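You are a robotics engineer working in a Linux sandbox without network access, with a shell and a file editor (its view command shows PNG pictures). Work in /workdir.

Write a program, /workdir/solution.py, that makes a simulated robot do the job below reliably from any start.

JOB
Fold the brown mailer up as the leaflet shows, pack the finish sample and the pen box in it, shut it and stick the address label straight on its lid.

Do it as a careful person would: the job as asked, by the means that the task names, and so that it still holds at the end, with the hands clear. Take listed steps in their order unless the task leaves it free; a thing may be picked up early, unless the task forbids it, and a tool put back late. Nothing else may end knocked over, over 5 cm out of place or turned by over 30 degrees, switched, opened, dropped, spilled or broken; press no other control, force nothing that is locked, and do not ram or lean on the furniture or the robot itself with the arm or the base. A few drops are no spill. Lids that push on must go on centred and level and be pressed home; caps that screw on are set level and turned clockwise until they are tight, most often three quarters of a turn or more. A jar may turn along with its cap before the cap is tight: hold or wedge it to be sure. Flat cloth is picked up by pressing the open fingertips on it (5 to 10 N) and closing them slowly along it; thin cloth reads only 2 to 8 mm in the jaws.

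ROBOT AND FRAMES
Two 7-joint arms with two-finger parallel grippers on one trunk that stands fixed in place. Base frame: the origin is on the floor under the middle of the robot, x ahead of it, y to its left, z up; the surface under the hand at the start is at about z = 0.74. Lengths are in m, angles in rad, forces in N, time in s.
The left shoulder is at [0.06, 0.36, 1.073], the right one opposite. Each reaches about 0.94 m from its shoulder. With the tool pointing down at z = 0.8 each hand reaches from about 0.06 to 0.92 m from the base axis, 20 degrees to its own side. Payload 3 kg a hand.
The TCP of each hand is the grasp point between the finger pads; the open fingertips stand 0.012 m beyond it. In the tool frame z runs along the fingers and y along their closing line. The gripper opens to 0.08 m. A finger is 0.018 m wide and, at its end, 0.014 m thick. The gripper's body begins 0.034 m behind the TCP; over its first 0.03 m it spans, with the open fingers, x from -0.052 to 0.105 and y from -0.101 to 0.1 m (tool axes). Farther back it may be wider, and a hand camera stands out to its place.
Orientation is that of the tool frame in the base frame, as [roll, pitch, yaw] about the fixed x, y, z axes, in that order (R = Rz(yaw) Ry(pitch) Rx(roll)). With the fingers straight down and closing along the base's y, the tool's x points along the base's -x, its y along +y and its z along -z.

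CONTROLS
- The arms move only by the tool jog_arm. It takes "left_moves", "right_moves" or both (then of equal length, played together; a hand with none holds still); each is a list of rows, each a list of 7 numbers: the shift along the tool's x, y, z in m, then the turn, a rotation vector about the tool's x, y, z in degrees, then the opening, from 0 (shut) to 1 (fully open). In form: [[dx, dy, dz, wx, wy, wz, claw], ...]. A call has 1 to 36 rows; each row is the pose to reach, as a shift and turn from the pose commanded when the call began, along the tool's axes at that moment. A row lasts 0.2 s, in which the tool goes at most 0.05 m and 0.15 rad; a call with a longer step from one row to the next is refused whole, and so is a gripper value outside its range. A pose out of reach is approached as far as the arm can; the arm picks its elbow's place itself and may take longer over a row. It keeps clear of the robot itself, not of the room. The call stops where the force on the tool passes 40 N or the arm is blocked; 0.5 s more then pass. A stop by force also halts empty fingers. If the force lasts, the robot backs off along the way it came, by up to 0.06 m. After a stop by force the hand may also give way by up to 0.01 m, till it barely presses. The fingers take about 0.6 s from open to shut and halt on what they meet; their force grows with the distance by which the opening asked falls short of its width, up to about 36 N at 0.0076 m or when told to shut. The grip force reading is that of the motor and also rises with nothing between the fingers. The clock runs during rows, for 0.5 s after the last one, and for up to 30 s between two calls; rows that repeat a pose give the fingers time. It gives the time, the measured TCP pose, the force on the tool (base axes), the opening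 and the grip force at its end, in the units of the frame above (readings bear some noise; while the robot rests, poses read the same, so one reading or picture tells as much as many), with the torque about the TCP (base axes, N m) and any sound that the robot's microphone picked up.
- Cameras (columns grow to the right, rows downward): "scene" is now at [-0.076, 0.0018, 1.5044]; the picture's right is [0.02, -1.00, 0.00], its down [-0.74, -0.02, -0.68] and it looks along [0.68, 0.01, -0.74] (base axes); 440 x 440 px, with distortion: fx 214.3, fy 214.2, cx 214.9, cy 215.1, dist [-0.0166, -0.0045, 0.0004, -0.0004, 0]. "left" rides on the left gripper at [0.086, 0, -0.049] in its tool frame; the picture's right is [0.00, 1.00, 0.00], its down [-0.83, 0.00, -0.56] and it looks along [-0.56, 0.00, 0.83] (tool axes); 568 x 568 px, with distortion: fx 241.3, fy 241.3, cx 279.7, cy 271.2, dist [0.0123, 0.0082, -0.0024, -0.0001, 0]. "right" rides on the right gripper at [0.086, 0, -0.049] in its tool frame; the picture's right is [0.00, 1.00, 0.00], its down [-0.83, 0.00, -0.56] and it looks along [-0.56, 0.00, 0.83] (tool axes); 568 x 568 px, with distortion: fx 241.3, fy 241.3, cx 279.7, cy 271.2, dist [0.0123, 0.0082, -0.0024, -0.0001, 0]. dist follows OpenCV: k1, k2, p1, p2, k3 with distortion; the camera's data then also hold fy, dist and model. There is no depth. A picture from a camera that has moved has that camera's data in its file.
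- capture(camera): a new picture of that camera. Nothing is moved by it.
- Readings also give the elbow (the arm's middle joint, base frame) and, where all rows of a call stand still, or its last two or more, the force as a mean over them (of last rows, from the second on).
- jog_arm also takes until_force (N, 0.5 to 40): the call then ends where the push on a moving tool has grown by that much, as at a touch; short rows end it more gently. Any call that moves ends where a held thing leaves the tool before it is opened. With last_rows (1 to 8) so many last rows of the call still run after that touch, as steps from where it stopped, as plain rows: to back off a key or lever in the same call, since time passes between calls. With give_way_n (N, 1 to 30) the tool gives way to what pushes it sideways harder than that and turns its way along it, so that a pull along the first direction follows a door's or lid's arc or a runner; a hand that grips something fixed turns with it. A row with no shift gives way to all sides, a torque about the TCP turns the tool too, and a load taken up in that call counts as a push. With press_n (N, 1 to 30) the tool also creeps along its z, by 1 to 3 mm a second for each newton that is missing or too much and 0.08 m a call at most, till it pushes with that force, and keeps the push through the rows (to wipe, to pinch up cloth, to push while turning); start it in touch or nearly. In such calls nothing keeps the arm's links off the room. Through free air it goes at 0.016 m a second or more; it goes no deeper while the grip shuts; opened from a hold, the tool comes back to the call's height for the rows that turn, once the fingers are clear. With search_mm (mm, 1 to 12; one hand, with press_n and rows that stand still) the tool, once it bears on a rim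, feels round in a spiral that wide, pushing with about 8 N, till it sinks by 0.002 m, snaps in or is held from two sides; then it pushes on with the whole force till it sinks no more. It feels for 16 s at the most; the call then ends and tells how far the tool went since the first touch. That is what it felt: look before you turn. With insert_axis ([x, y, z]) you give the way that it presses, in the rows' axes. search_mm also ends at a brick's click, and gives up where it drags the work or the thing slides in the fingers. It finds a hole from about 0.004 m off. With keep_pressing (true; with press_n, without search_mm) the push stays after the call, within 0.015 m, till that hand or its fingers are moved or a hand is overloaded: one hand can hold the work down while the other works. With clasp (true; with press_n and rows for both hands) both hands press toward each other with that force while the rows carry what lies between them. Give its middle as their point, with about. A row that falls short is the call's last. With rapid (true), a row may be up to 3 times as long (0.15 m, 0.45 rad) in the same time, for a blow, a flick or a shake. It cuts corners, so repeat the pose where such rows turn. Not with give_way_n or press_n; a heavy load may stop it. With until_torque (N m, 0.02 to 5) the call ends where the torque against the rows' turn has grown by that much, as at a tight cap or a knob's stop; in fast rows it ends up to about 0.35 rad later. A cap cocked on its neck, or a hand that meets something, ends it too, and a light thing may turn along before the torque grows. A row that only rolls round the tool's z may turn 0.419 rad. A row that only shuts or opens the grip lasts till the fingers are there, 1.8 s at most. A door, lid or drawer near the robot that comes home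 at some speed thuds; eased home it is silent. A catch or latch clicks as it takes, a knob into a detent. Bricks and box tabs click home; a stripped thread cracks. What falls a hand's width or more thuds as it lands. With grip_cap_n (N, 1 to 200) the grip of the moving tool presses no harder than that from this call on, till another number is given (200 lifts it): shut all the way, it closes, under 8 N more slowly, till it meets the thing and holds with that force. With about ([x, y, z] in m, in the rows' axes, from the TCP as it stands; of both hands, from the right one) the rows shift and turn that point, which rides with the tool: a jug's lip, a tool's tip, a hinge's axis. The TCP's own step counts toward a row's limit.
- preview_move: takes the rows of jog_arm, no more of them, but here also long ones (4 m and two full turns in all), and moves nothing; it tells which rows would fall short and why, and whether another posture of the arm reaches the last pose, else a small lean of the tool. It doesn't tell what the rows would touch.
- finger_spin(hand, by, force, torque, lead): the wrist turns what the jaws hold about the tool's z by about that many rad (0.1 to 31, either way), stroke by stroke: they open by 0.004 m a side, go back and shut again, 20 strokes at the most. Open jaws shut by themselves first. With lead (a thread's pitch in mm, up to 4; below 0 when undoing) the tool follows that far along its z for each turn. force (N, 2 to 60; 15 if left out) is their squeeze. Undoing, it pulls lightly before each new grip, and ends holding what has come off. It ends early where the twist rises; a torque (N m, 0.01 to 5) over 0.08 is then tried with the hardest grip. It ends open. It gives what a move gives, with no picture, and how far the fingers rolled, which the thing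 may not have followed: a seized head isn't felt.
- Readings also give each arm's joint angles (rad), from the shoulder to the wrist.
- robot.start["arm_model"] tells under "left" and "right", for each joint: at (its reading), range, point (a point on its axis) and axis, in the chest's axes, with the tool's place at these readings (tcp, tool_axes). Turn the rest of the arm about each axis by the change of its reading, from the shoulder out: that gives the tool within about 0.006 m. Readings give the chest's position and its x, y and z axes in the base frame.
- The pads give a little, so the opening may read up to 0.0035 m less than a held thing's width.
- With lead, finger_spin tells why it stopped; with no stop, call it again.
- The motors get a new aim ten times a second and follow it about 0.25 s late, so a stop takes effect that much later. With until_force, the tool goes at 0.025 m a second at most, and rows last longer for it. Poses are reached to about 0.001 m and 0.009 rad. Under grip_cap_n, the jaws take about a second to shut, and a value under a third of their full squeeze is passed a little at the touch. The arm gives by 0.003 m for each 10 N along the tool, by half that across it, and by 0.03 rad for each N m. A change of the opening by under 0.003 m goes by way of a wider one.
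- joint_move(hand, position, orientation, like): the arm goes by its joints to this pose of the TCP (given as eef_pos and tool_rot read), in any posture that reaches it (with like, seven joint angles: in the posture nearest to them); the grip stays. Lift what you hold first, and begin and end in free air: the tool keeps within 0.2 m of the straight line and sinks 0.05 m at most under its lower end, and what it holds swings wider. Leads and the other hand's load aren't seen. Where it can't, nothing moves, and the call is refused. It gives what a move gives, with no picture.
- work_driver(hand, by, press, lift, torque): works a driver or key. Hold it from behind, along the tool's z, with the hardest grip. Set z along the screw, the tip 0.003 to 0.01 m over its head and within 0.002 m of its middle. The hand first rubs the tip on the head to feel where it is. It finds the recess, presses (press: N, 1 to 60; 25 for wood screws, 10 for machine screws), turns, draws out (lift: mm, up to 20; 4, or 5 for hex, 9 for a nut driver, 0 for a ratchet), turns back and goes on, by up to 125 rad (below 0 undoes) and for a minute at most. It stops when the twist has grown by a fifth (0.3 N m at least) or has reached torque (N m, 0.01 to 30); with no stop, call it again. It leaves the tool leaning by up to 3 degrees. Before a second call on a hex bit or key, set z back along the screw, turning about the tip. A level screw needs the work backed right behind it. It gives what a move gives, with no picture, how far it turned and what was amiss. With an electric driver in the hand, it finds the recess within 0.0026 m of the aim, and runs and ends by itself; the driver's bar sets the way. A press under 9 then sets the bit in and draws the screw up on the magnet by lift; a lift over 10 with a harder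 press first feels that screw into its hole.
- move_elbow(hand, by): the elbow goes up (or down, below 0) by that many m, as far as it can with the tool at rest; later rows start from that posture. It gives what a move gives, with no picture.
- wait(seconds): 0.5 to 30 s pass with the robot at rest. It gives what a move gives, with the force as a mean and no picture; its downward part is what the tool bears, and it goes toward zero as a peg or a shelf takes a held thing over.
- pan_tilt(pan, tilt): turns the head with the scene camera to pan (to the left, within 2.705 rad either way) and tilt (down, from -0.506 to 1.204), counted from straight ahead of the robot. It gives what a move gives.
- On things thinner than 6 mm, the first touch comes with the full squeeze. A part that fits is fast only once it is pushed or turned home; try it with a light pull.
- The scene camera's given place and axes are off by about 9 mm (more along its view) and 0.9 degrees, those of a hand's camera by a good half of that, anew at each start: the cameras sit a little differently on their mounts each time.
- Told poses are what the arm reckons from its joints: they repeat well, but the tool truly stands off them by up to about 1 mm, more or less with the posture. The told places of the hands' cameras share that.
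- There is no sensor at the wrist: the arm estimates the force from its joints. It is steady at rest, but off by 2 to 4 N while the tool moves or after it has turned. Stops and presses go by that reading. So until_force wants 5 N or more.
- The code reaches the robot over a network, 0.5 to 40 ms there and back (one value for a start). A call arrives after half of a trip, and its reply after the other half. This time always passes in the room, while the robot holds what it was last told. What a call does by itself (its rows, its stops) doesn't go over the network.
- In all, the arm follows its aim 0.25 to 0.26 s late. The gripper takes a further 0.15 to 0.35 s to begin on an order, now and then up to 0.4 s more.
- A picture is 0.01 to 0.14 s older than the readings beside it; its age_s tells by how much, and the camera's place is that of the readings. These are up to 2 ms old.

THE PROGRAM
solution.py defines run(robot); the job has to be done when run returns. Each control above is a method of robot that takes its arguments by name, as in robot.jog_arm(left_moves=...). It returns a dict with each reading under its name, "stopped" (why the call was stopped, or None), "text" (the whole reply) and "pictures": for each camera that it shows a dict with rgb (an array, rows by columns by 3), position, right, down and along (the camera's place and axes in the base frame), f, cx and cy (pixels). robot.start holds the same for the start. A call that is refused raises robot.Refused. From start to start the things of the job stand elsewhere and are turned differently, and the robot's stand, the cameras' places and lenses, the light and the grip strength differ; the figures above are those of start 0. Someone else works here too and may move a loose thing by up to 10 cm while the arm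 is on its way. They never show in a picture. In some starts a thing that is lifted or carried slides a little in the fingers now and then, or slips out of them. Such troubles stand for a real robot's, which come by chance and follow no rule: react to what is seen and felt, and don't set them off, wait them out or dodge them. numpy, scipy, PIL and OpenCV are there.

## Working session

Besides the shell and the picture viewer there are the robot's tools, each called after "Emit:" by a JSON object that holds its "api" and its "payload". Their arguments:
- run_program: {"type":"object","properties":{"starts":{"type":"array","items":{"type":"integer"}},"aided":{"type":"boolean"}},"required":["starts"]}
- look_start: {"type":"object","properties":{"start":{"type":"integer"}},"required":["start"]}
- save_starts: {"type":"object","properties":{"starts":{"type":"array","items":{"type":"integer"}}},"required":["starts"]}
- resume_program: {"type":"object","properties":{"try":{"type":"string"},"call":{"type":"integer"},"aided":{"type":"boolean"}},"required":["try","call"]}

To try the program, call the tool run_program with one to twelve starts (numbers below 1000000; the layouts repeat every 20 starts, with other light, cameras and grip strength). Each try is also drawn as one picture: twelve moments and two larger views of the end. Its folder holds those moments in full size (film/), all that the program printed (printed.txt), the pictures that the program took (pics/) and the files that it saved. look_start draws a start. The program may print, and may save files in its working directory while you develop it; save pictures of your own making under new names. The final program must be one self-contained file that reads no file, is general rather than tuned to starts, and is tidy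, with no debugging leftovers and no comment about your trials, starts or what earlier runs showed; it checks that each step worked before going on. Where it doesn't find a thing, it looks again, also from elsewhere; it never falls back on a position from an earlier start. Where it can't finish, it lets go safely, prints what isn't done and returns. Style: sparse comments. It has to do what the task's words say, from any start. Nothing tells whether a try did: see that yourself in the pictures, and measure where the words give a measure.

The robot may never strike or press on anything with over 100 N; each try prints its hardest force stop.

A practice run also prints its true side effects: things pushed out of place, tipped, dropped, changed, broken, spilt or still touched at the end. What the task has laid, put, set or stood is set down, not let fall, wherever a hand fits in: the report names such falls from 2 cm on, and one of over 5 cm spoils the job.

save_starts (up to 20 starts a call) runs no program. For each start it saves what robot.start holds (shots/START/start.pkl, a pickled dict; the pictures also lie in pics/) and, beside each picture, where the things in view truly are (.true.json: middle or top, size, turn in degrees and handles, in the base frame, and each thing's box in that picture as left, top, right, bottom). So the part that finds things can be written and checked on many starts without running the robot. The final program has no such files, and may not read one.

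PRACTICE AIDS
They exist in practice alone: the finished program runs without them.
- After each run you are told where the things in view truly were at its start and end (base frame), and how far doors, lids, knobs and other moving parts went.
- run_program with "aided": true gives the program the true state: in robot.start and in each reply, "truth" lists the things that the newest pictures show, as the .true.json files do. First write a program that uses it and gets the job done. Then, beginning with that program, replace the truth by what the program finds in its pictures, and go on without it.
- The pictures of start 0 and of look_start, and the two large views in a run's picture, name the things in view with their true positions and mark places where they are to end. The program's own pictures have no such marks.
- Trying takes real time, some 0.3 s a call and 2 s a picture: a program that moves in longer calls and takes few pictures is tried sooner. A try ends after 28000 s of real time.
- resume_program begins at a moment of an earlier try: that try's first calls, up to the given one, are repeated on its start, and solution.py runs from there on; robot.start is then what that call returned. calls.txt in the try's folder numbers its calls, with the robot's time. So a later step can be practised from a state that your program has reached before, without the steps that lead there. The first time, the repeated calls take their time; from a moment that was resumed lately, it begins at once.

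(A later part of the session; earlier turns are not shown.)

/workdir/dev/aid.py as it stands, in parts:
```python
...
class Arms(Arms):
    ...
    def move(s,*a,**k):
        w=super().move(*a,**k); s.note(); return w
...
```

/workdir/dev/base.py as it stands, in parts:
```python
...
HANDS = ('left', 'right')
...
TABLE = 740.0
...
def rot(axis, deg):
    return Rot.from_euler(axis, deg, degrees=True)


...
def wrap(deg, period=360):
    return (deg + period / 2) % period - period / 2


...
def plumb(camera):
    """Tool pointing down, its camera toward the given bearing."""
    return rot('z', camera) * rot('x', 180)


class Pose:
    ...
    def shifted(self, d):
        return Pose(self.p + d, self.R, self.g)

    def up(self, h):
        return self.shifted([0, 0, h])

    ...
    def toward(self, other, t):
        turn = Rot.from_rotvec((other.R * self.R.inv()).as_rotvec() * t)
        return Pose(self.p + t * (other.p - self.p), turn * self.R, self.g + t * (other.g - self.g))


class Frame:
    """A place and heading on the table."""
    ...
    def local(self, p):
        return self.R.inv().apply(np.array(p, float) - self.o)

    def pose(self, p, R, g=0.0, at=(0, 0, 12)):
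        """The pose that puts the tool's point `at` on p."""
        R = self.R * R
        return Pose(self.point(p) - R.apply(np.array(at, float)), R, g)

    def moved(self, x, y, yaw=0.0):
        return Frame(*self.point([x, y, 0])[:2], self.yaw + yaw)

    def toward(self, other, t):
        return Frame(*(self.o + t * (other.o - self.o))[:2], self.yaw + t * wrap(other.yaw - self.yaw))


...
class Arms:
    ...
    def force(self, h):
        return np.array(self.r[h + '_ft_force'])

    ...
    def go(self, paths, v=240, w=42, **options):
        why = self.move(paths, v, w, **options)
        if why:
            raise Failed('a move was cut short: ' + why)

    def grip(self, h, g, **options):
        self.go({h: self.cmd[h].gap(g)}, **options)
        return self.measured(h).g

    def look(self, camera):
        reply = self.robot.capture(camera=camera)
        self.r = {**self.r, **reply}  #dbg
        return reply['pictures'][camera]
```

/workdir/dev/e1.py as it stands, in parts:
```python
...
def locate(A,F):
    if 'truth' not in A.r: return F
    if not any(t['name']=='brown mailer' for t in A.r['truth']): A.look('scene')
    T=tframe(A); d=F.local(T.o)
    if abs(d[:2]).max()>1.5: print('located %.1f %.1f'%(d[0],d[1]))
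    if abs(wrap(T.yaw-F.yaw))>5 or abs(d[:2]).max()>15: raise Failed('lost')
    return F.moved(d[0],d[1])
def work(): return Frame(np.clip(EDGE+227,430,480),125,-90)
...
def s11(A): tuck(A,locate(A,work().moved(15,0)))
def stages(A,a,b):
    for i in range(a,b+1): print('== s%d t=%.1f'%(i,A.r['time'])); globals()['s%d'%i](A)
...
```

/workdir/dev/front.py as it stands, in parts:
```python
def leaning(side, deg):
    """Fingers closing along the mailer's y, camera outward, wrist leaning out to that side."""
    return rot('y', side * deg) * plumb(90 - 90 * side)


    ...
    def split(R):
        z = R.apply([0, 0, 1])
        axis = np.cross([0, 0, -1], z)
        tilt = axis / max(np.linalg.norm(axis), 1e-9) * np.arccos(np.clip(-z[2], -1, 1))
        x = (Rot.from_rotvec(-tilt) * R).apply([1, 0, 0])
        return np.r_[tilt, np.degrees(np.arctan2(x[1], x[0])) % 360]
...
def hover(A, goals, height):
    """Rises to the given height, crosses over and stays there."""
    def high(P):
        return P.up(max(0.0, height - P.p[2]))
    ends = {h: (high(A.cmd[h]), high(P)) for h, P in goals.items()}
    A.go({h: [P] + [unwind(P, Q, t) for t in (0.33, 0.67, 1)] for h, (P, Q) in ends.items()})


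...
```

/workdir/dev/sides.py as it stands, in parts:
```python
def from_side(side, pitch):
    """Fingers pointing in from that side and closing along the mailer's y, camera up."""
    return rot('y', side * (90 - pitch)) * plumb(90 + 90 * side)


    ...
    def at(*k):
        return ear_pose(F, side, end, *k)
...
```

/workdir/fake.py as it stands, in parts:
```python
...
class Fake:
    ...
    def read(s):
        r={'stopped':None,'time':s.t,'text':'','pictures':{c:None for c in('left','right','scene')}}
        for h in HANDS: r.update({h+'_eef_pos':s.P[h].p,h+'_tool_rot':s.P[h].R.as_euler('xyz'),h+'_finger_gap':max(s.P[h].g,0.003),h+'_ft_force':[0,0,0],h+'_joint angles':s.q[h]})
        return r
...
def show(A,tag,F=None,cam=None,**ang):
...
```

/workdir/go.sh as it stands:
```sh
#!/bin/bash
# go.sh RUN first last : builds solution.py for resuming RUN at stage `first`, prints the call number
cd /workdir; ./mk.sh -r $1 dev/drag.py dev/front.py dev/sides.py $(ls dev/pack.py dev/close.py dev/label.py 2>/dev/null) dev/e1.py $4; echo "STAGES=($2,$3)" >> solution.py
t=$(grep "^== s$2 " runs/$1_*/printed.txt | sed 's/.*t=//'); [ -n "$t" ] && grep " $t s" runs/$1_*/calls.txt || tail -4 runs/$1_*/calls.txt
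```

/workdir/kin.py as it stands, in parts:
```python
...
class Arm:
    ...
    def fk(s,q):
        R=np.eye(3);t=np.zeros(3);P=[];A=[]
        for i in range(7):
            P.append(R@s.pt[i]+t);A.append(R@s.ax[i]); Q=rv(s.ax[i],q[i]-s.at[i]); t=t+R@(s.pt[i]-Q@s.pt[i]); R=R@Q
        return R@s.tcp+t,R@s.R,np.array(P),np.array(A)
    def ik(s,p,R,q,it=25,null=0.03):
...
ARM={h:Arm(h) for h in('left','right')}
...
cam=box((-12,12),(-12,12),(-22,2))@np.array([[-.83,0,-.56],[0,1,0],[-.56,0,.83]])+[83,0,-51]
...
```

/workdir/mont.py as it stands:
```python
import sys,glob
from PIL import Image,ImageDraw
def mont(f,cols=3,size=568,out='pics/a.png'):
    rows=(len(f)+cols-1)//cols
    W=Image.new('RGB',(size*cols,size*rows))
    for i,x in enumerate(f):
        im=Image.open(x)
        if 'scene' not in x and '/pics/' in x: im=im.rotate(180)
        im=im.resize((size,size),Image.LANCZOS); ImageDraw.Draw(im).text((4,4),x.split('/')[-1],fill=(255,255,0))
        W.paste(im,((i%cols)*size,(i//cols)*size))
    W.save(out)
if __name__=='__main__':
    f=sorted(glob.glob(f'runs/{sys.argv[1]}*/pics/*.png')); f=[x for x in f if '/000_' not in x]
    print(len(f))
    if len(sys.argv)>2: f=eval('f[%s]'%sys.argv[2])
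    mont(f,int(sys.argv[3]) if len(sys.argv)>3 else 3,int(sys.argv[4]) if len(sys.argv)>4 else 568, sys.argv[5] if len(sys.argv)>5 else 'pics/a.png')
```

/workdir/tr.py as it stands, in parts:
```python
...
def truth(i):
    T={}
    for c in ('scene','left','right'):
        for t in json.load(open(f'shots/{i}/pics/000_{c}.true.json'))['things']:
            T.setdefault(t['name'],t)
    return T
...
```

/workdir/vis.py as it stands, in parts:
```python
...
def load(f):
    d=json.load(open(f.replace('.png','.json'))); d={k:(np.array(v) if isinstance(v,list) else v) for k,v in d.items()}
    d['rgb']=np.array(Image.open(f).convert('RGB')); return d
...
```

```bash
cd /workdir && cat > dev/e5.py <<'E'


def s12(A):
    D=Frame(469,-252,-100)
    A.go({'left':A.cmd['left'].up(60)})
    for P in (D.pose([0,-60,130],plumb(-90),80), D.pose([0,-110,85],rot('x',60)*plumb(90),80), D.pose([0,-110,85],rot('x',60)*plumb(0),80), D.pose([0,-100,75],rot('x',65)*plumb(0),40)):
        hover(A,{'right':P},150); A.go({'right':P}); show(A,'v',D,'right')
        for t in A.r['truth']:
            if 'label' in t['name']: print(t)
    show(A,'v',D,'scene')
E
./go.sh 065 12 12 dev/e5.py; python - <<'E'
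import re
s=open('/workdir/fake.py').read(); print(s)
E
cat kin.py
```

```text
240 411.5 s jog_arm
241 414.3 s jog_arm
242 415.8 s jog_arm
243 415.8 s capture
"""offline kinematic check: python fake.py x y yaw  (uses solution.py's dry(robot,F))"""
import sys
from kin import *
G={}; exec(open('solution.py').read(),G); Pose=G['Pose']; HANDS=G['HANDS']
class MF:
    def __init__(s,F,z=0): s.R=F.R; s.o=F.o/1000+[0,0,.74+z/1000]; s.yaw=F.yaw
class Fake:
    class Refused(Exception): pass
    def __init__(s,q=None):
        s.q={h:(ARM[h].at.copy() if q is None else np.array(q[h])) for h in HANDS}; s.P={}; s.t=0; s.rows=[]; s.ang={}; s.extra={}; s.shots=[]
        for h in HANDS:
            t,R,_,_=ARM[h].fk(s.q[h]); s.P[h]=Pose(t,Rot.from_matrix(R),0.08)
        s.start={**S,**s.read()}
    def read(s):
        r={'stopped':None,'time':s.t,'text':'','pictures':{c:None for c in('left','right','scene')}}
        for h in HANDS: r.update({h+'_eef_pos':s.P[h].p,h+'_tool_rot':s.P[h].R.as_euler('xyz'),h+'_finger_gap':max(s.P[h].g,0.003),h+'_ft_force':[0,0,0],h+'_joint angles':s.q[h]})
        return r
    def jog_arm(s,**k):
        M={h:k[h+'_moves'] for h in HANDS if h+'_moves' in k}; P0=dict(s.P)
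        for i in range(len(next(iter(M.values())))):
            err={}
            for h,m in M.items():
                r=m[i]; P=Pose(P0[h].p+P0[h].R.apply(r[:3]),P0[h].R*Rot.from_rotvec(r[3:6],degrees=True),r[6]*.08)
                s.q[h],err[h]=ARM[h].ik(P.p,P.R.as_matrix(),s.q[h]); s.P[h]=P
            s.rows.append((dict(s.P),dict(s.q),err)); s.t+=0.2
        s.t+=0.5; return s.read()
    def joint_move(s,hand,position,orientation,like=None):
        h=hand; R=Rot.from_euler('xyz',orientation); q0=s.q[h]; q,e=ARM[h].ik(np.array(position),R.as_matrix(),q0 if like is None else np.array(like),it=100)
        for t in np.linspace(0,1,15):
            s.q[h]=q0+t*(q-q0); p,Q,_,_=ARM[h].fk(s.q[h]); s.P[h]=Pose(p,Rot.from_matrix(Q),s.P[h].g); s.rows.append((dict(s.P,jm=1),dict(s.q),{h:e}))
        s.t+=3; return s.read()
    def wait(s,seconds): s.t+=seconds; return s.read()
    def capture(s,camera): return s.read()
def chainof(n): return [] if n is None else [n]+chainof(PAN[n][0])
def show(A,tag,F=None,cam=None,**ang):
    s=A.robot; moved={n for n,a in ang.items() if a!=s.ang.get(n,0)}; s.ang.update(ang); W={}; lim={}
    if F is not None and getattr(s,'F',None) is not None and F is not s.F or 'Z' in moved: moved.add('B')
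    s.F=F=F or s.F
    for i,(P,q,err) in enumerate(s.rows):
        T=scene(MF(F,s.ang.get('Z',0)),s.ang,{h:P[h] for h in HANDS},q,s.extra)
        for (a,b),d in gaps(T,0.006).items():
            if 'tip' in a and (b=='table' or b in PAN) and (d>-2.0 or b in moved or b in('table','B') or not any(s.ang.get(n,0) for n in chainof(b))): continue
            if b in PAN and i<len(s.rows)-1 and moved&set(chainof(b)): continue
            if d<W.get((a,b),(99,))[0]: W[a,b]=(d,i)
        for h in err:
            m=np.minimum(q[h]-ARM[h].rng[:,0],ARM[h].rng[:,1]-q[h]); j=m.argmin()
            if err[h]>1e-3: lim[h]='%s UNREACH j%d %.3f@%d'%(h,j+1,err[h],i)
            elif m[j]<0.08 and h not in lim: lim[h]='%s near j%d'%(h,j+1)
            if abs(q[h][5])<0.15 and 'jm' not in P: lim[h+'s']='%s SING'%h
    if W or lim or '-v' in sys.argv: print(f'{tag} t={s.t:.0f} n={len(s.rows)}',*lim.values(),*[f'{a}/{b}={d:.0f}@{i}' for (a,b),(d,i) in sorted(W.items(),key=lambda k:k[1])[:6]],*([s.q[h].round(2) for h in HANDS] if '-q' in sys.argv else []))
    if s.rows: s.shots.append((str(tag),T,F))
    s.rows=[]
G['show']=show
if __name__!='__main__': raise SystemExit
x,y,yaw=map(float,sys.argv[1:4]); R=Fake(); G['dry'](R,G['Frame'](x,y,yaw)); print('total',round(R.t))
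if '-d' in sys.argv:
    want=sys.argv[sys.argv.index('-d')+1].split(','); ims=[]
    for tag,T,F in R.shots:
        if tag in want:
            c=F.point([0,0,70])/1000+[0,0,.74]; im=np.vstack([draw(T,c,F.yaw-90,15,800,360),draw(T,c,F.yaw,10,800,360),draw(T,c,F.yaw-90,88,800,360)]); cv2.putText(im,tag,(3,14),0,0.5,(0,0,0)); ims.append(im)
    cv2.imwrite('pics/a.png',np.hstack(ims)[...,::-1])

import pickle,numpy as np,mujoco,cv2
from scipy.spatial.transform import Rotation as Rot
from scipy.spatial import ConvexHull
S=pickle.load(open('/workdir/shots/0/start.pkl','rb')); AM=S['arm_model']; CH=np.array([0,0,1.073])
def rv(a,t):
    K=np.array([[0,-a[2],a[1]],[a[2],0,-a[0]],[-a[1],a[0],0]]); return np.eye(3)+np.sin(t)*K+(1-np.cos(t))*K@K
class Arm:
    def __init__(s,h):
        m=AM[h]; s.h=h; s.at=np.array(m['at']); s.rng=np.array(m['range']); s.pt=np.array(m['point'])+CH
        s.ax=np.array(m['axis']); s.ax/=np.linalg.norm(s.ax,axis=1)[:,None]; s.tcp=np.array(m['tcp'])+CH; s.R=Rot.from_matrix(np.array(m['tool_axes']).T).as_matrix()
    def fk(s,q):
        R=np.eye(3);t=np.zeros(3);P=[];A=[]
        for i in range(7):
            P.append(R@s.pt[i]+t);A.append(R@s.ax[i]); Q=rv(s.ax[i],q[i]-s.at[i]); t=t+R@(s.pt[i]-Q@s.pt[i]); R=R@Q
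        return R@s.tcp+t,R@s.R,np.array(P),np.array(A)
    def ik(s,p,R,q,it=25,null=0.03):
        q=q.copy(); mid=s.rng.mean(1); half=(s.rng[:,1]-s.rng[:,0])/2
        for k in range(it):
            t,Q,P,A=s.fk(q); e=np.r_[p-t,0.3*Rot.from_matrix(R@Q.T).as_rotvec()]
            if k>2 and np.linalg.norm(e)<1e-4: break
            J=np.vstack([np.cross(A,t-P).T,0.3*A.T]); w=np.ones(7)
            for _ in range(2):
                Jw=J*w; Ji=Jw.T@np.linalg.inv(Jw@Jw.T+1e-4*np.eye(6)); d=Ji@e
                if k<2: d+=w*((np.eye(7)-Ji@Jw)@(-null*3*((q-mid)/half)**5))
                w=((q+d>=s.rng[:,0])&(q+d<=s.rng[:,1]))*w
            q=np.clip(q+d*min(1,0.3/max(abs(d).max(),1e-9)),*s.rng.T)
        return q,np.linalg.norm(e)
ARM={h:Arm(h) for h in('left','right')}
def box(x,y,z): return np.array([[a,b,c] for a in x for b in y for c in z],float)
def cyl(r,z,n=12): return np.array([[r*np.cos(a),r*np.sin(a),c] for a in np.arange(n)*2*np.pi/n for c in z])
cam=box((-12,12),(-12,12),(-22,2))@np.array([[-.83,0,-.56],[0,1,0],[-.56,0,.83]])+[83,0,-51]
HAND={'body':np.vstack([box((-17,17),(-92,92),[-34]),box((-20,20),(-101,101),[-46]),box((-26,26),(-101,101),[-85]),box((-31,31),(-40,40),[-90]),box((-22,22),(-97,97),[-108])]),
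 'sbox':box((-52,-29),(-16,16),(-85,-41)),'cam':cam,'stalk':np.vstack([box([28],(-5,5),(-98,-86)),box([82],(-5,5),(-78,-66))]),
 'l7':cyl(44,(-100,-160)),'pilot':box((-22,22),(-90,90),(-145,-108)),'l6':cyl(50,(-155,-262))}
FING={'tip':box((-8.8,8.8),(0,13.8),(-6,12)),'fin':np.vstack([box((-9,9),(8,14),[-6]),box((-10.5,10.5),(10,26),(-24,-35))])}
def mir(p): return [(-x,y) for x,y in p]
ear=[(80,54),(123,54),(127,57),(127,93),(102,107.5),(80,109)]
wing=[(72,114),(79,114.5),(92,122),(104,133),(114,146),(122.5,158),(122.5,187),(72,205)]
def rc(a,b,c,d): return [(a,c),(b,c),(b,d),(a,d)]
PAN={'B':(None,rc(-83,83,-51.5,51.5),None,None),'FW':('B',rc(-80,80,-110,-51.5),(0,-51.5),(-1,0)),'BW':('B',rc(-80,80,51.5,110.7),(0,51.5),(1,0)),
 'L':('BW',rc(-72,72,110.7,210.2),(0,110.7),(1,0)),'TF':('L',[(-68,210.2),(68,210.2),(68,244),(62,257),(49,263),(-49,263),(-62,257),(-68,244)],(0,210.2),(1,0))}
for n,s in(('R',1),('L',-1)):
    f=(lambda p:p) if s>0 else mir
    PAN[n+'LW']=('L',f(wing),(72*s,0),(0,-s)); PAN[n+'BE']=('BW',f(ear),(80*s,0),(0,-s)); PAN[n+'FE']=('FW',f([(x,-y) for x,y in ear]),(80*s,0),(0,-s))
    PAN[n+'OW']=('B',f(rc(83.2,142.3,-53,53)),(83.2*s,0),(0,-s)); PAN[n+'WT']=(n+'OW',f(rc(142.3,149.1,-49,49)),(142.3*s,0),(0,-s))
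    PAN[n+'IW']=(n+'WT',f([(149.1,-49),(206,-46),(206,46),(149.1,49)]),(149.1*s,0),(0,-s))
def panels(ang):
    T={}
    for n,(par,poly,pv,ax) in PAN.items():
        if par is None: T[n]=(np.eye(3),np.zeros(3)); continue
        R,t=T[par]; Q=rv([*ax,0],np.radians(ang.get(n,0))); p=np.array([*pv,1.5])/1000; T[n]=(R@Q,t+R@(p-Q@p))
    return T
V={n:np.array([[x,y,z] for x,y in v[1] for z in(0,3)])/1000 for n,v in PAN.items()}
def sph(r): return np.vstack([cyl(r,[0],8),cyl(r*.7,[-.7*r,.7*r],8),[[0,0,r],[0,0,-r]]])
for h in 'lr':
    for n,v in HAND.items(): V[h+'.'+n]=v/1000
    for n,v in FING.items(): V[h+'.'+n+'+']=v/1000; V[h+'.'+n+'-']=v*[1,-1,1]/1000
    V[h+'.j6']=cyl(50,(-45,125))/1000; V[h+'.fore']=np.vstack([sph(60)+[0,0,60],sph(60)+[0,0,380]])/1000
V['table']=box((0.0,1.0),(-.7,.7),(.70,.74)); V['feeder']=box((-.06,.06),(-.059,.059),(0,.075))
V['leaflet']=np.vstack([box((-.21,.21),(-.096,.096),[0]),box((-.21,.21),[0.0],[.265])])
xml='<mujoco><asset>'+''.join(f'<mesh name="{n}" vertex="{" ".join(map(str,v.ravel()))}"/>' for n,v in V.items())+'</asset><worldbody>'+''.join(f'<body name="{n}" mocap="true"><geom name="{n}" type="mesh" mesh="{n}"/></body>' for n in V)+'</worldbody></mujoco>'
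M=mujoco.MjModel.from_xml_string(xml); D=mujoco.MjData(M); ID={n:i for i,n in enumerate(V)}
HULL={n:ConvexHull(v) for n,v in V.items()}
def scene(F,ang,hands,q=None,extra={}):
    T={'table':(np.eye(3),np.zeros(3))}; FR=F.R.as_matrix()
    for n,(R,t) in panels(ang).items(): T[n]=(FR@R,FR@t+F.o)
    for n,(x,y,yaw) in extra.items(): T[n]=(rv([0,0,1],np.radians(yaw)),np.array([x,y,.74]))
    for h,P in hands.items():
        R=P.R.as_matrix()
        for n in HAND: T[h[0]+'.'+n]=(R,P.p)
        for n in FING:
            T[h[0]+'.'+n+'+']=(R,P.p+R[:,1]*P.g/2); T[h[0]+'.'+n+'-']=(R,P.p-R[:,1]*P.g/2)
        if q and h in q:
            _,_,J,A=ARM[h].fk(q[h])
            al=lambda z:Rot.align_vectors([z],[[0,0,1]])[0].as_matrix()
            T[h[0]+'.j6']=(al(A[5]),J[5]); T[h[0]+'.fore']=(al(J[3]-J[5]),J[5])
    return T
def gaps(T,lim=0.012):
    for n,(R,t) in T.items():
        D.mocap_pos[ID[n]]=t; mujoco.mju_mat2Quat(D.mocap_quat[ID[n]],np.ascontiguousarray(R).ravel())
    mujoco.mj_kinematics(M,D); out={}
    for a in T:
        if a[1:2]!='.': continue
        for b in T:
            if b[:2]==a[:2] or (a[0]=='r' and b[:2]=='l.'): continue
            L=lim*(2.5 if b[1:2]=='.' else 1); i,j=ID[a],ID[b]
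            if np.linalg.norm(D.geom_xpos[i]-D.geom_xpos[j])>M.geom_rbound[i]+M.geom_rbound[j]+L: continue
            d=mujoco.mj_geomDistance(M,D,i,j,L,None)
            if d<L-1e-6: out[a,b]=d*1000
    return out
def draw(T,c,az,el,scale=1000,size=400):
    d=-np.array([np.cos(np.radians(az))*np.cos(np.radians(el)),np.sin(np.radians(az))*np.cos(np.radians(el)),np.sin(np.radians(el))])
    r=np.array([-np.sin(np.radians(az)),np.cos(np.radians(az)),0]); B=np.array([r,np.cross(d,r),d])
    im=np.full((size,size,3),255,np.uint8); Z=np.full((size,size),1e9); Y,X=np.mgrid[:size,:size]
    for n,(R,t) in T.items():
        col=np.array({'l.':(120,160,255),'r.':(130,220,130),'ta':(200,200,200),'fe':(70,70,90),'le':(240,240,220)}.get(n[:2],(230,170,90)))
        P=(V[n]@R.T+t-c)@B.T*scale+[size/2,size/2,0]
        for f,e in zip(HULL[n].simplices,HULL[n].equations):
            N=B@R@e[:3]
            if N[2]>-1e-3: continue
            lo=np.clip(P[f,:2].min(0).astype(int)-1,0,size); hi=np.clip(P[f,:2].max(0).astype(int)+2,0,size)
            if (hi<=lo).any(): continue
            sl=np.s_[lo[1]:hi[1],lo[0]:hi[0]]; m=np.zeros((hi-lo)[::-1],np.uint8); cv2.fillConvexPoly(m,np.round((P[f,:2]-lo)*16).astype(np.int32),1,8,4)
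            z=np.clip(P[f[0],2]-(N[0]*(X[sl]-P[f[0],0])+N[1]*(Y[sl]-P[f[0],1]))/N[2],P[f,2].min(),P[f,2].max()); k=(m>0)&(z<Z[sl])
            Z[sl][k]=z[k]; im[sl][k]=col*(0.62+0.38*N@[-.4,-.6,-.69])
    return im
```

```bash
cd /workdir && cat > dev/e5.py <<'E'


def s12(A):
    D=Frame(469,-252,-100)
    A.go({'left':A.cmd['left'].up(60)})
    for P in (D.pose([0,-50,120],plumb(-90),80), D.pose([85,-75,75],rot('z',-10)*from_side(1,20),80), D.pose([75,-105,45],rot('z',-35)*from_side(1,10),80)):
        hover(A,{'right':P},120); A.go({'right':P}); show(A,'v',None,'right')
        for t in A.r.get('truth',[]):
            if 'label' in t['name']: print(t)
    show(A,'v',None,'scene')
E
./go.sh 065 12 12 dev/e5.py >/dev/null; time python fake.py 243 469 0 | tail -12
```

```text
tilted t=317 n=4 l.fin-/LLW=2@3 l.fin-/L=2@3
f50 t=326 n=39 l.fin-/LLW=2@0 l.fin-/L=2@0
roof t=328 n=6 r.tip-/L=-11@3 r.fin-/L=-0@5 l.fin-/LLW=2@0 l.fin-/L=2@0 l.fin+/TF=6@5
free t=331 n=9 r.tip-/L=-8@0 l.tip-/L=-7@4 l.fin-/L=-1@2 r.fin-/L=-0@0
== s11 t=330.8
48 t=332 n=3 r.fin-/L=1@2
36 t=333 n=3 r.fin-/L=4@2
home z50.2 t=340 n=10 r.fin-/L=-2@9
shut t=342 n=5 r.tip-/L=-10@0
== s12 t=341.9
v t=354 n=9 right UNREACH j4 0.002@6 r.sbox/table=3@8
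total 354
real	0m6.129s
user	0m6.010s
sys	0m0.124s
```

```bash
cd /workdir && sed -i "s/D.pose(\[75,-105,45\],rot('z',-35)\*from_side(1,10),80)/D.pose([85,-105,60],rot('z',-25)*from_side(1,10),80)/" dev/e5.py && ./go.sh 065 12 12 dev/e5.py >/dev/null; python fake.py 243 469 0 | tail -3
```

```text
== s12 t=341.9
v t=353 n=6 right near j4
total 353
```

Emit:
{"api": "resume_program", "payload": {"try": "065_start16", "call": 243, "aided": true}}

```text
start 16: the program ran to its end; ended at 427 s after 11 calls; force stops 0; side effects: none; picture: runs/066_start16/film.png
truly, at the start (base frame, m): brown mailer middle [0.455, 0.114, 0.741], turned -66.0 degrees; finish sample middle [0.369, 0.372, 0.748], turned 56.0 degrees; brown mailer inside top [0.458, 0.116, 0.743], turned -66.0 degrees; pen box middle [0.522, 0.359, 0.748], turned -124.0 degrees; address label middle [0.426, -0.245, 0.815], turned -100.0 degrees; leaflet middle [0.815, 0.008, 0.873], turned -94.0 degrees; brown mailer left lid wing middle [0.563, 0.265, 0.741], turned to 0.0 degrees (shut 90.0, open 0.0); brown mailer left back ear middle [0.485, 0.24, 0.741], turned to 0.0 degrees (shut 90.0, open 0.0); brown mailer right inner wall middle [0.528, -0.048, 0.741], turned to -0.0 degrees (shut 90.0, open 0.0); brown mailer left inner wall middle [0.382, 0.276, 0.741], turned to -0.0 degrees (shut 90.0, open 0.0); brown mailer right back ear middle [0.569, 0.053, 0.741], turned to 0.0 degrees (shut 90.0, open 0.0); brown mailer right wall top middle [0.514, -0.019, 0.741], turned to -0.0 degrees (shut 90.0, open 0.0); brown mailer right lid wing middle [0.64, 0.094, 0.741], turned to 0.0 degrees (shut 90.0, open 0.0); brown mailer left wall top middle [0.395, 0.247, 0.741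], turned to -0.0 degrees (shut 90.0, open 0.0); brown mailer right outer wall middle [0.501, 0.011, 0.741], turned to -0.0 degrees (shut 90.0, open 0.0); brown mailer left outer wall middle [0.408, 0.217, 0.741], turned to -0.0 degrees (shut 90.0, open 0.0)
truly, at the end (base frame, m): address label middle [0.426, -0.245, 0.815], turned -100.0 degrees; brown mailer left wall top middle [0.477, 0.182, 0.801], turned to 83.7 degrees (shut 90.0, open 0.0); label feeder middle [0.469, -0.252, 0.777], turned -100.0 degrees; brown mailer left outer wall middle [0.477, 0.185, 0.771], turned to 89.6 degrees (shut 90.0, open 0.0); brown mailer left inner wall middle [0.477, 0.178, 0.773], turned to 95.6 degrees (shut 90.0, open 0.0); brown mailer left lid wing middle [0.479, 0.168, 0.777], turned to 103.2 degrees (shut 90.0, open 0.0); brown mailer left front ear middle [0.445, 0.181, 0.772], turned to 89.4 degrees (shut 90.0, open 0.0); brown mailer lid middle [0.478, 0.101, 0.798], turned to 91.9 degrees (shut 90.0, open 0.0); brown mailer back wall middle [0.528, 0.101, 0.771], turned to 90.8 degrees (shut 90.0, open 0.0); brown mailer tuck flap middle [0.428, 0.101, 0.77], turned to 87.5 degrees (shut 90.0, open 0.0); brown mailer front wall middle [0.422, 0.101, 0.77], turned to 83.5 degrees (shut 90.0, open 0.0); brown mailer right wall top middle [0.477, 0.021, 0.801], turned to 89.8 degrees (shut 90.0, open 0.0); brown mailer right inner wall middle [0.477, 0.025, 0.772], turned to 89.5 degrees (shut 90.0, open 0.0); brown mailer right front ear middle [0.445, 0.021, 0.772], turned to 89.4 degrees (shut 90.0, open 0.0); brown mailer right outer wall middle [0.477, 0.018, 0.771], turned to 89.5 degrees (shut 90.0, open 0.0); leaflet middle [0.815, 0.008, 0.873], turned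 -94.0 degrees
truly, parts that move: brown mailer left lid wing turns from 90 (shut) to 0 (open) degrees: 0 at the start, 0 to 172 on the way, 103.2 at the end; brown mailer left back ear turns from 90 (shut) to 0 (open) degrees: 0 at the start, 0 to 89.5 on the way, 89.5 at the end; brown mailer right inner wall turns from 90 (shut) to 0 (open) degrees: -0 at the start, -0 to 89.5 on the way, 89.5 at the end; brown mailer left inner wall turns from 90 (shut) to 0 (open) degrees: -0 at the start, -0 to 95.6 on the way, 95.6 at the end; brown mailer right back ear turns from 90 (shut) to 0 (open) degrees: 0 at the start, 0 to 89.4 on the way, 89.4 at the end; brown mailer right wall top turns from 90 (shut) to 0 (open) degrees: -0 at the start, -0 to 90 on the way, 89.8 at the end; brown mailer right lid wing turns from 90 (shut) to 0 (open) degrees: 0 at the start, 0 to 94.7 on the way, 94.5 at the end; brown mailer left wall top turns from 90 (shut) to 0 (open) degrees: -0 at the start, -0 to 84 on the way, 83.7 at the end
== s12 t=415.8
v t=421 M(477 101 1) -90/0 BW=91 FW=84 LFE=89 LIW=96 LLW=103 LOW=90 LWT=84 L=92 RWT=90 TF=88 l(-3 2 1|34.0) r(-2 -2 -2|79.9)
{'name': 'address label', 'centre': [0.426, -0.245, 0.815], 'size': [0.06, 0.08, 0.0], 'yaw': -100.0, 'tilt': 0, 'foot_top_z': [0.815, 0.816]}
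{'name': 'label feeder', 'centre': [0.469, -0.252, 0.777], 'size': [0.12, 0.118, 0.075], 'yaw': -100.0, 'tilt': 0, 'foot_top_z': [0.74, 0.815]}
v t=425 M(477 101 1) -90/0  l(-1 1 2|34.0) r(-2 -1 -6|79.9)
{'name': 'address label', 'centre': [0.426, -0.245, 0.815], 'size': [0.06, 0.08, 0.0], 'yaw': -100.0, 'tilt': 0, 'foot_top_z': [0.815, 0.816]}
{'name': 'label feeder', 'centre': [0.469, -0.252, 0.777], 'size': [0.12, 0.118, 0.075], 'yaw': -100.0, 'tilt': 0, 'foot_top_z': [0.74, 0.815]}
v t=427 M(477 101 1) -90/0  l(-1 1 1|34.0) r(-3 0 -6|79.9)
{'name': 'address label', 'centre': [0.426, -0.245, 0.815], 'size': [0.06, 0.08, 0.0], 'yaw': -100.0, 'tilt': 0, 'foot_top_z': [0.815, 0.816]}
{'name': 'label feeder', 'centre': [0.469, -0.252, 0.777], 'size': [0.12, 0.118, 0.075], 'yaw': -100.0, 'tilt': 0, 'foot_top_z': [0.74, 0.815]}
v t=427 RFE=89 RIW=90 ROW=90 l(-1 1 1|34.0) r(-3 0 -6|79.9)
```

```bash
cd /workdir && python mont.py 066 0:4 2 700
```

```text
5
```

View /workdir/pics/a.png

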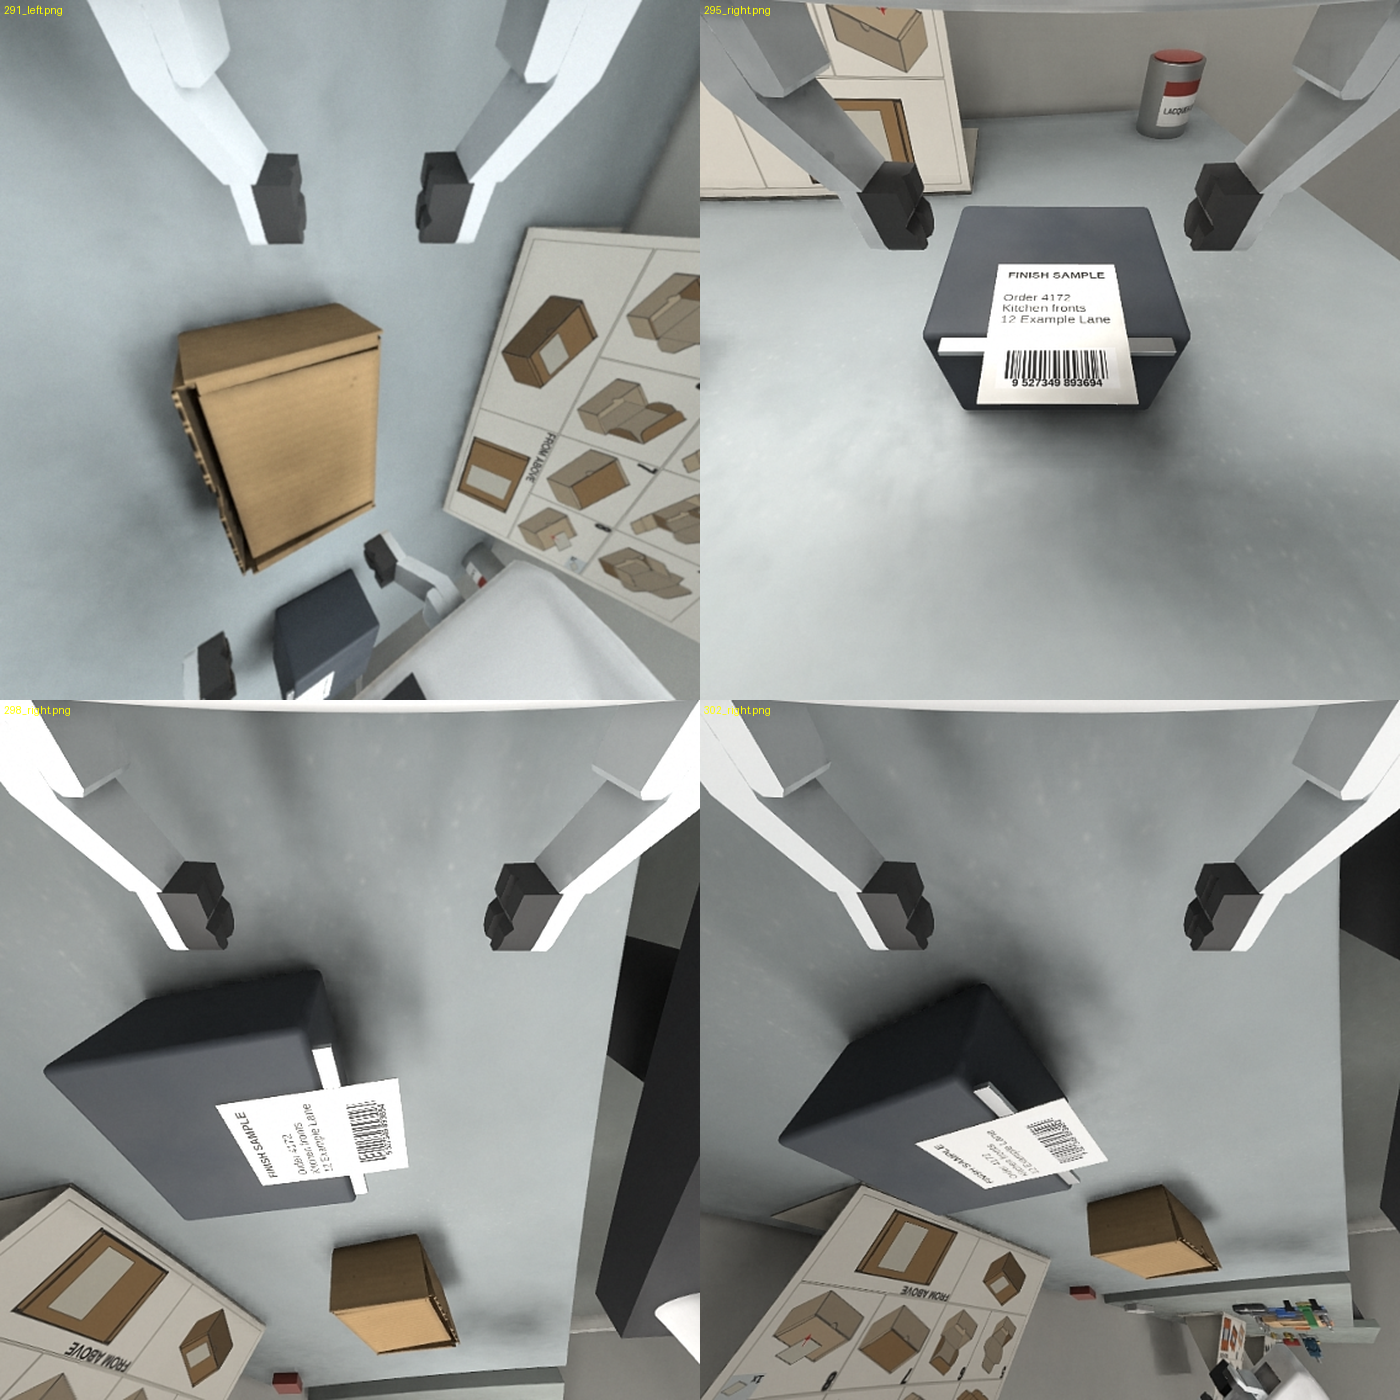

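```bash
cd /workdir && cat vis.py && python - <<'E'
import cv2,numpy as np,json
from vis import *
from scipy.spatial.transform import Rotation as Rot
def ld(n):
    d=json.load(open(f'runs/066_start16/pics/{n}.json')); d['rgb']=cv2.imread(f'runs/066_start16/pics/{n}.png')[...,::-1]; return d
def proj(d,P):
    B=np.array([d['right'],d['down'],d['along']]); Q=(P.reshape(-1,3)-d['position'])@B.T
    K=np.array([[d['f'],0,d['cx']],[0,d['fy'],d['cy']],[0,0,1]])
    return cv2.projectPoints(Q,np.zeros(3),np.zeros(3),K,np.array(d['dist']))[0].reshape(*P.shape[:-1],2).astype(np.float32)
ims=[]
R=Rot.from_euler('z',-100,degrees=True)
for n in('295_right','298_right'):
    d=ld(n); X,Y=np.meshgrid(np.arange(-80,80,0.4),np.arange(80,-100,-0.4))
    P=R.apply(np.c_[X.ravel(),Y.ravel(),0*X.ravel()]).reshape(*X.shape,3)/1000+[.469,-.252,.815]
    ims.append(cv2.remap(d['rgb'],proj(d,P),None,cv2.INTER_CUBIC))
R=Rot.from_euler('z',-94,degrees=True)
d=ld('298_right')
for lean,y0 in((20,-96),):
    X,Y=np.meshgrid(np.arange(-60,230,0.4),np.arange(180,0,-0.4))
    P=R.apply(np.c_[X.ravel(),y0+Y.ravel()*np.sin(np.radians(lean)),Y.ravel()*np.cos(np.radians(lean))]).reshape(*X.shape,3)/1000+[.815,.008,.74]
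    ims.append(cv2.remap(ld('302_right')['rgb'],proj(ld('302_right'),P),None,cv2.INTER_CUBIC))
cv2.imwrite('pics/a.png',np.hstack(ims)[...,::-1])
E
```

```text
import json,numpy as np,cv2
from PIL import Image
def load(f):
    d=json.load(open(f.replace('.png','.json'))); d={k:(np.array(v) if isinstance(v,list) else v) for k,v in d.items()}
    d['rgb']=np.array(Image.open(f).convert('RGB')); return d
def project(c,P):
    P=np.asarray(P,float); q=(P-c['position'])@np.array([c['right'],c['down'],c['along']]).T
    z=np.maximum(q[...,2],1e-4); x=q[...,0]/z; y=q[...,1]/z
    k1,k2,p1,p2,k3=c['dist']; r=np.minimum(x*x+y*y,4); s=1+k1*r+k2*r*r+k3*r**3
    return np.stack([c['f']*(x*s+2*p1*x*y+p2*(r+2*x*x))+c['cx'],c['fy']*(y*s+p1*(r+2*y*y)+2*p2*x*y)+c['cy']],-1)
def rect(c,o,ex,ey,xr,yr,s,grid=10):
    X,Y=np.meshgrid(np.arange(xr[0],xr[1],1/s),np.arange(yr[1],yr[0],-1/s))
    P=np.array(o)+X[...,None]*np.array(ex)/1000+Y[...,None]*np.array(ey)/1000
    uv=project(c,P).astype(np.float32); im=cv2.remap(c['rgb'],uv[...,0],uv[...,1],cv2.INTER_CUBIC)
    if grid:
        o=im.copy()
        for x in range(xr[0],xr[1]):
            if x%grid==0:
                u=int((x-xr[0])*s); o[:,u]=(255,0,0) if x%(5*grid)==0 else (0,0,255)
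                if x%(2*grid)==0: cv2.putText(im,str(x),(u-10,12),0,0.4,(255,255,0))
        for y in range(yr[0]+1,yr[1]):
            if y%grid==0:
                v=int((yr[1]-y)*s); o[v]=(255,0,0) if y%(5*grid)==0 else (0,0,255)
                if y%(2*grid)==0: cv2.putText(im,str(y),(0,v+4),0,0.4,(255,255,0))
        im=cv2.addWeighted(im,0.75,o,0.25,0)
    return im
```

View /workdir/pics/a.png

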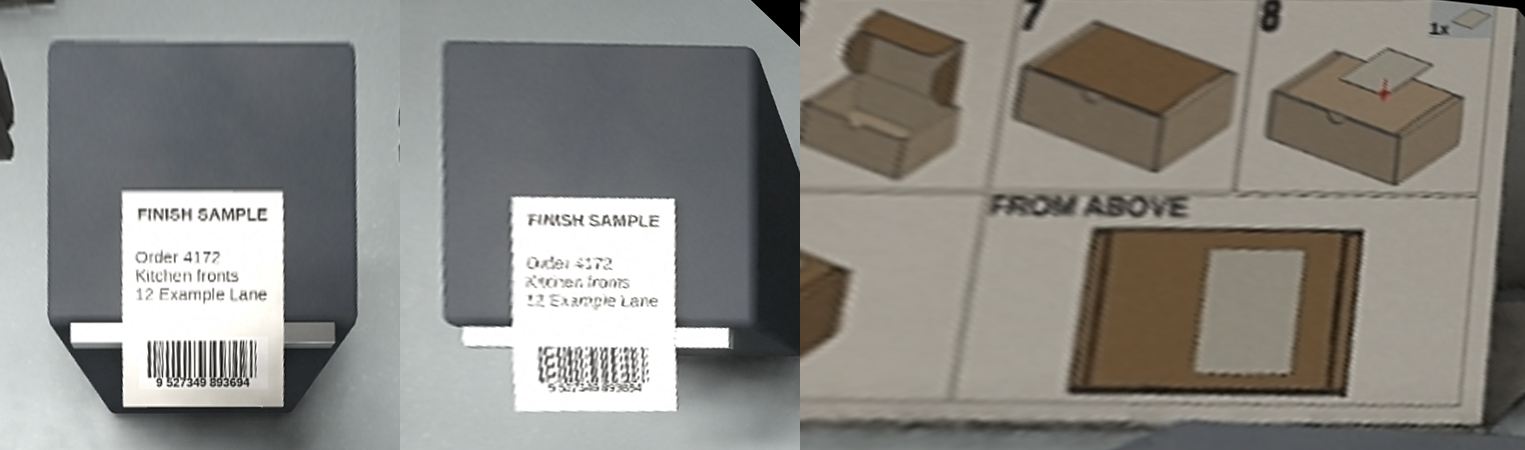

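```bash
cd /workdir && cat tr.py && cat > t6.py <<'E'
from kin import *
from tr import truth
G={}; exec(open('dev/base.py').read(),G); globals().update(G)
a=ARM['right']
for i in range(20):
    T=truth(i)
    if 'address label' not in T: print(i,[n for n in T if 'mailer' not in n]); continue
    L=T['address label']; F=Frame(L['centre'][0]*1000,L['centre'][1]*1000,L['yaw']); s=f"{i:2d} {F.o[:2]} {F.yaw}"
    for psi in (0,30,50):
        P=F.pose([0,-30,75],rot('x',45)*rot('y',psi)*plumb(0)); q=a.at.copy(); t0,R0,_,_=a.fk(q); P0=Pose(t0*1000-[0,0,740],Rot.from_matrix(R0)); worst=0; m4=0; m6=9
        Q=P.shifted(F.R.apply([0,-30,0]))
        for X in [P0.toward(Q,t) for t in np.linspace(0,1,20)]+[P,P.up(40)]:
            q,e=a.ik(X.p/1000+[0,0,.74],X.R.as_matrix(),q); worst=max(worst,e); m4=max(m4,q[3]); m6=min(m6,abs(q[5]))
        s+=' | %s q4=%.2f q6=%.2f q5=%.1f'%('ok ' if worst<1e-3 else 'BAD',m4,m6,q[4])
    print(s)
E
python t6.py
```

```text
import json,pickle,numpy as np
def truth(i):
    T={}
    for c in ('scene','left','right'):
        for t in json.load(open(f'shots/{i}/pics/000_{c}.true.json'))['things']:
            T.setdefault(t['name'],t)
    return T
if __name__=='__main__':
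    names=set()
    for i in range(20):
        T=truth(i); names|=set(T)
        d=pickle.load(open(f'shots/{i}/start.pkl','rb'))
        print(i,d['chest position'],d['left_eef_pos'],d['right_eef_pos'],d['left_tool_rot'],d['head pan, tilt'])
        for n in ('brown mailer','finish sample','pen box','address label','label feeder'):
            if n in T: print('   ',n,T[n]['centre'],T[n]['size'],T[n]['yaw'])
        for n in T:
            if 'mailer' not in n and n not in ('finish sample','pen box','address label','label feeder'): print('   ',T[n])
    print(names)
 0 [ 674. -309.] -107.0 | ok  q4=2.40 q6=0.27 q5=-2.2 | ok  q4=2.51 q6=0.00 q5=-2.7 | BAD q4=2.61 q6=0.06 q5=-0.2
 1 [ 598. -364.] -58.0 | ok  q4=2.65 q6=0.00 q5=-2.6 | ok  q4=2.63 q6=0.14 q5=1.0 | ok  q4=2.59 q6=0.26 q5=1.0
 2 [ 422. -505.] -90.0 | ok  q4=2.88 q6=0.04 q5=-2.6 | ok  q4=3.04 q6=0.01 q5=-2.3 | ok  q4=3.03 q6=0.00 q5=0.1
 3 [ 437. -310.] -84.0 | BAD q4=3.04 q6=0.16 q5=-2.7 | BAD q4=3.04 q6=0.01 q5=-0.9 | ok  q4=3.04 q6=0.02 q5=0.4
 4 [ 594. -272.] -68.0 | ok  q4=2.59 q6=0.02 q5=-2.6 | ok  q4=2.64 q6=0.02 q5=2.0 | ok  q4=2.60 q6=0.15 q5=1.2
 5 [ 371. -357.] -89.0 | BAD q4=3.02 q6=0.12 q5=-2.8 | BAD q4=3.04 q6=0.01 q5=-1.5 | BAD q4=3.04 q6=0.03 q5=1.0
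 6 [ 568. -471.] -55.0 | ok  q4=2.75 q6=0.03 q5=-1.8 | ok  q4=2.66 q6=0.19 q5=0.8 | ok  q4=2.62 q6=0.30 q5=0.8
 7 [ 609. -352.] -118.0 | ok  q4=2.49 q6=0.40 q5=-2.1 | ok  q4=2.58 q6=0.06 q5=-2.7 | BAD q4=2.63 q6=0.01 q5=-2.5
 8 [ 455. -362.] -57.0 | ok  q4=2.83 q6=0.01 q5=-2.6 | ok  q4=2.92 q6=0.02 q5=0.2 | ok  q4=2.76 q6=0.20 q5=0.7
 9 [ 404. -330.] -65.0 | ok  q4=2.96 q6=0.01 q5=-2.6 | ok  q4=3.04 q6=0.03 q5=0.6 | ok  q4=2.97 q6=0.00 q5=0.3
10 [ 471. -465.] -63.0 | ok  q4=2.84 q6=0.01 q5=-2.6 | ok  q4=2.90 q6=0.03 q5=0.1 | ok  q4=2.75 q6=0.19 q5=0.7
11 [ 379. -281.] -82.0 | BAD q4=3.03 q6=0.14 q5=-2.9 | BAD q4=3.04 q6=0.02 q5=-2.2 | BAD q4=3.04 q6=0.04 q5=1.1
12 [ 547. -362.] -56.0 | ok  q4=2.72 q6=0.01 q5=-2.6 | ok  q4=2.68 q6=0.13 q5=0.8 | ok  q4=2.63 q6=0.25 q5=0.8
13 [ 538. -315.] -120.0 | ok  q4=2.64 q6=0.48 q5=-2.0 | BAD q4=2.77 q6=0.13 q5=-2.7 | BAD q4=2.82 q6=0.01 q5=-2.6
14 [ 475. -264.] -70.0 | ok  q4=2.85 q6=0.08 q5=-2.7 | ok  q4=2.99 q6=0.03 q5=-0.7 | ok  q4=2.77 q6=0.07 q5=2.1
15 [ 499. -349.] -97.0 | ok  q4=2.80 q6=0.24 q5=-2.8 | BAD q4=2.77 q6=0.03 q5=-2.6 | BAD q4=2.99 q6=0.01 q5=-0.4
16 [ 426. -245.] -100.0 | ok  q4=2.93 q6=0.36 q5=-2.2 | BAD q4=2.99 q6=0.01 q5=-2.8 | BAD q4=3.04 q6=0.00 q5=0.7
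17 [ 458. -386.] -75.0 | ok  q4=2.83 q6=0.03 q5=-2.6 | ok  q4=3.02 q6=0.03 q5=-1.0 | BAD q4=2.81 q6=0.01 q5=2.1
18 [ 467. -316.] -78.0 | ok  q4=2.92 q6=0.11 q5=-2.6 | BAD q4=3.04 q6=0.03 q5=-0.8 | ok  q4=2.82 q6=0.01 q5=2.1
19 [ 599. -408.] -67.0 | ok  q4=2.64 q6=0.00 q5=-2.6 | ok  q4=2.66 q6=0.10 q5=1.1 | ok  q4=2.61 q6=0.22 q5=1.1
```

```bash
cd /workdir && cat > dev/label.py <<'E'


def label_grip(F, x, y, z, g=0, lean=45):
    return F.pose([x, y, z], rot('x', lean) * plumb(0), g)


def fetch_label(A, L):
    hover(A, {'right': label_grip(L, 0, -60, 79, 30)}, 130)
    A.go({'right': label_grip(L, 0, -60, 79, 30)}, v=100)
    A.go({'right': label_grip(L, 0, -28, 79, 30)}, v=40)
    lab(A, 'open', L)  #dbg
    A.grip('right', 0)
    lab(A, 'shut', L)  #dbg
    A.go({'right': label_grip(L, 0, -20, 99)}, v=20)
    lab(A, 'half', L)  #dbg
    A.go({'right': [label_grip(L, 0, -12, 119), label_grip(L, 0, -12, 145)]}, v=20)
    lab(A, 'off', L)  #dbg


def thumb(F, x, y, z):
    return F.pose([x, y, z], leaning(-1, 30), 0, (8.8, 0, 12))


def stick_label(A, F):
    A.go({'right': label_grip(F, 19, -10, 145)}, v=120)
    hover(A, {'left': thumb(F, -70, 25, 90)}, 120)
    A.go({'right': label_grip(F, 19, -10, 116), 'left': thumb(F, -70, 25, 90)}, v=60)
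    lab(A, 'above', F, 'right left')  #dbg
    A.go({'right': label_grip(F, 19, -26, 74)}, v=20)
    lab(A, 'laid', F, 'right left')  #dbg
    A.go({'left': thumb(F, 19, 25, 72)}, v=100)
    A.move({'left': thumb(F, 19, 25, 52)}, v=10, until_force=8)
    lab(A, 'held', F)  #dbg
    A.go({'right': label_grip(F, 19, -26 + 4, 74 + 4, 12)})
    lab(A, 'opened', F)  #dbg
    A.go({'right': label_grip(F, 19, -36, 74 + 4, 12)}, v=10)
    lab(A, 'pull', F)  #dbg
    A.go({'right': label_grip(F, 19, -70, 74 + 4, 12)}, v=20)
    lab(A, 'away', F, 'right left')  #dbg
    A.go({'left': thumb(F, 19, 25, 120)}, v=40)
    lab(A, 'free', F, 'right left')  #dbg
E
cat >> dev/aid.py <<'E'
def lab(A,tag,F,cam='right'):
    if 'truth' not in A.r: return show(A,tag,None if F.o[1]<-150 else F)
    for c in cam.split(): A.look(c)
    for t in A.r['truth']:
        if t['name']=='address label': print(tag,'t=%.1f'%A.r['time'],'label (%.1f %.1f %.1f)'%tuple(F.local(np.array(t['centre'])*1000-[0,0,TABLE])),'yaw %.0f'%wrap(t['yaw']-F.yaw),{k:v for k,v in t.items() if k not in('name','centre','yaw','box')},*[' %s(%.0f %.0f %.0f|%.1f)'%(h[0],*F.R.inv().apply(A.force(h)),A.r[h+'_finger_gap']*1000) for h in HANDS])
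E
python - <<'E'
s=open('/workdir/dev/e1.py').read()
s=s.replace("def stages(","def s12(A): fetch_label(A,Frame(426,-245,-100))\ndef s13(A): stick_label(A,locate(A,work().moved(20,5)))\ndef stages(")
open('/workdir/dev/e1.py','w').write(s)
E
./go.sh 065 12 13; python fake.py 243 469 0 | tail -12
```

```text
240 411.5 s jog_arm
241 414.3 s jog_arm
242 415.8 s jog_arm
243 415.8 s capture
home z50.2 t=340 n=10 r.fin-/L=-2@9
shut t=342 n=5 r.tip-/L=-10@0
== s12 t=341.9
open t=347 n=17 right near j4
== s13 t=352.3
laid t=364 n=12 r.tip+/TF=-10@11 r.tip+/L=-9@10 r.tip-/L=-3@11
held t=368 n=15 l.body/r.sbox=-24@13 l.body/r.body=-21@4 l.tip-/L=-14@12 l.tip+/L=-14@14 l.body/r.fin-=-10@7 r.tip+/TF=-10@0
opened t=369 n=1 l.body/r.sbox=-28@0 l.body/r.body=-17@0 l.tip+/L=-14@0 l.tip-/L=-11@0 r.tip+/TF=-10@0 l.body/r.fin-=-9@0
pull t=371 n=7 l.body/r.sbox=-26@0 l.body/r.body=-17@0 l.tip+/L=-14@0 l.tip-/L=-11@0 r.tip+/TF=-9@0 l.body/r.fin-=-9@0
away t=373 n=9 l.body/r.body=-14@0 l.tip+/L=-14@0 l.tip-/L=-11@0 l.body/r.sbox=-10@0 l.body/r.fin-=-9@0 l.cam/LWT=-4@0
free t=376 n=9 l.body/r.body=-21@8 l.tip-/L=-11@0 l.tip+/L=-8@0 l.body/r.fin-=-4@0 l.body/r.tip-=3@0 l.cam/LWT=3@0
total 376
```

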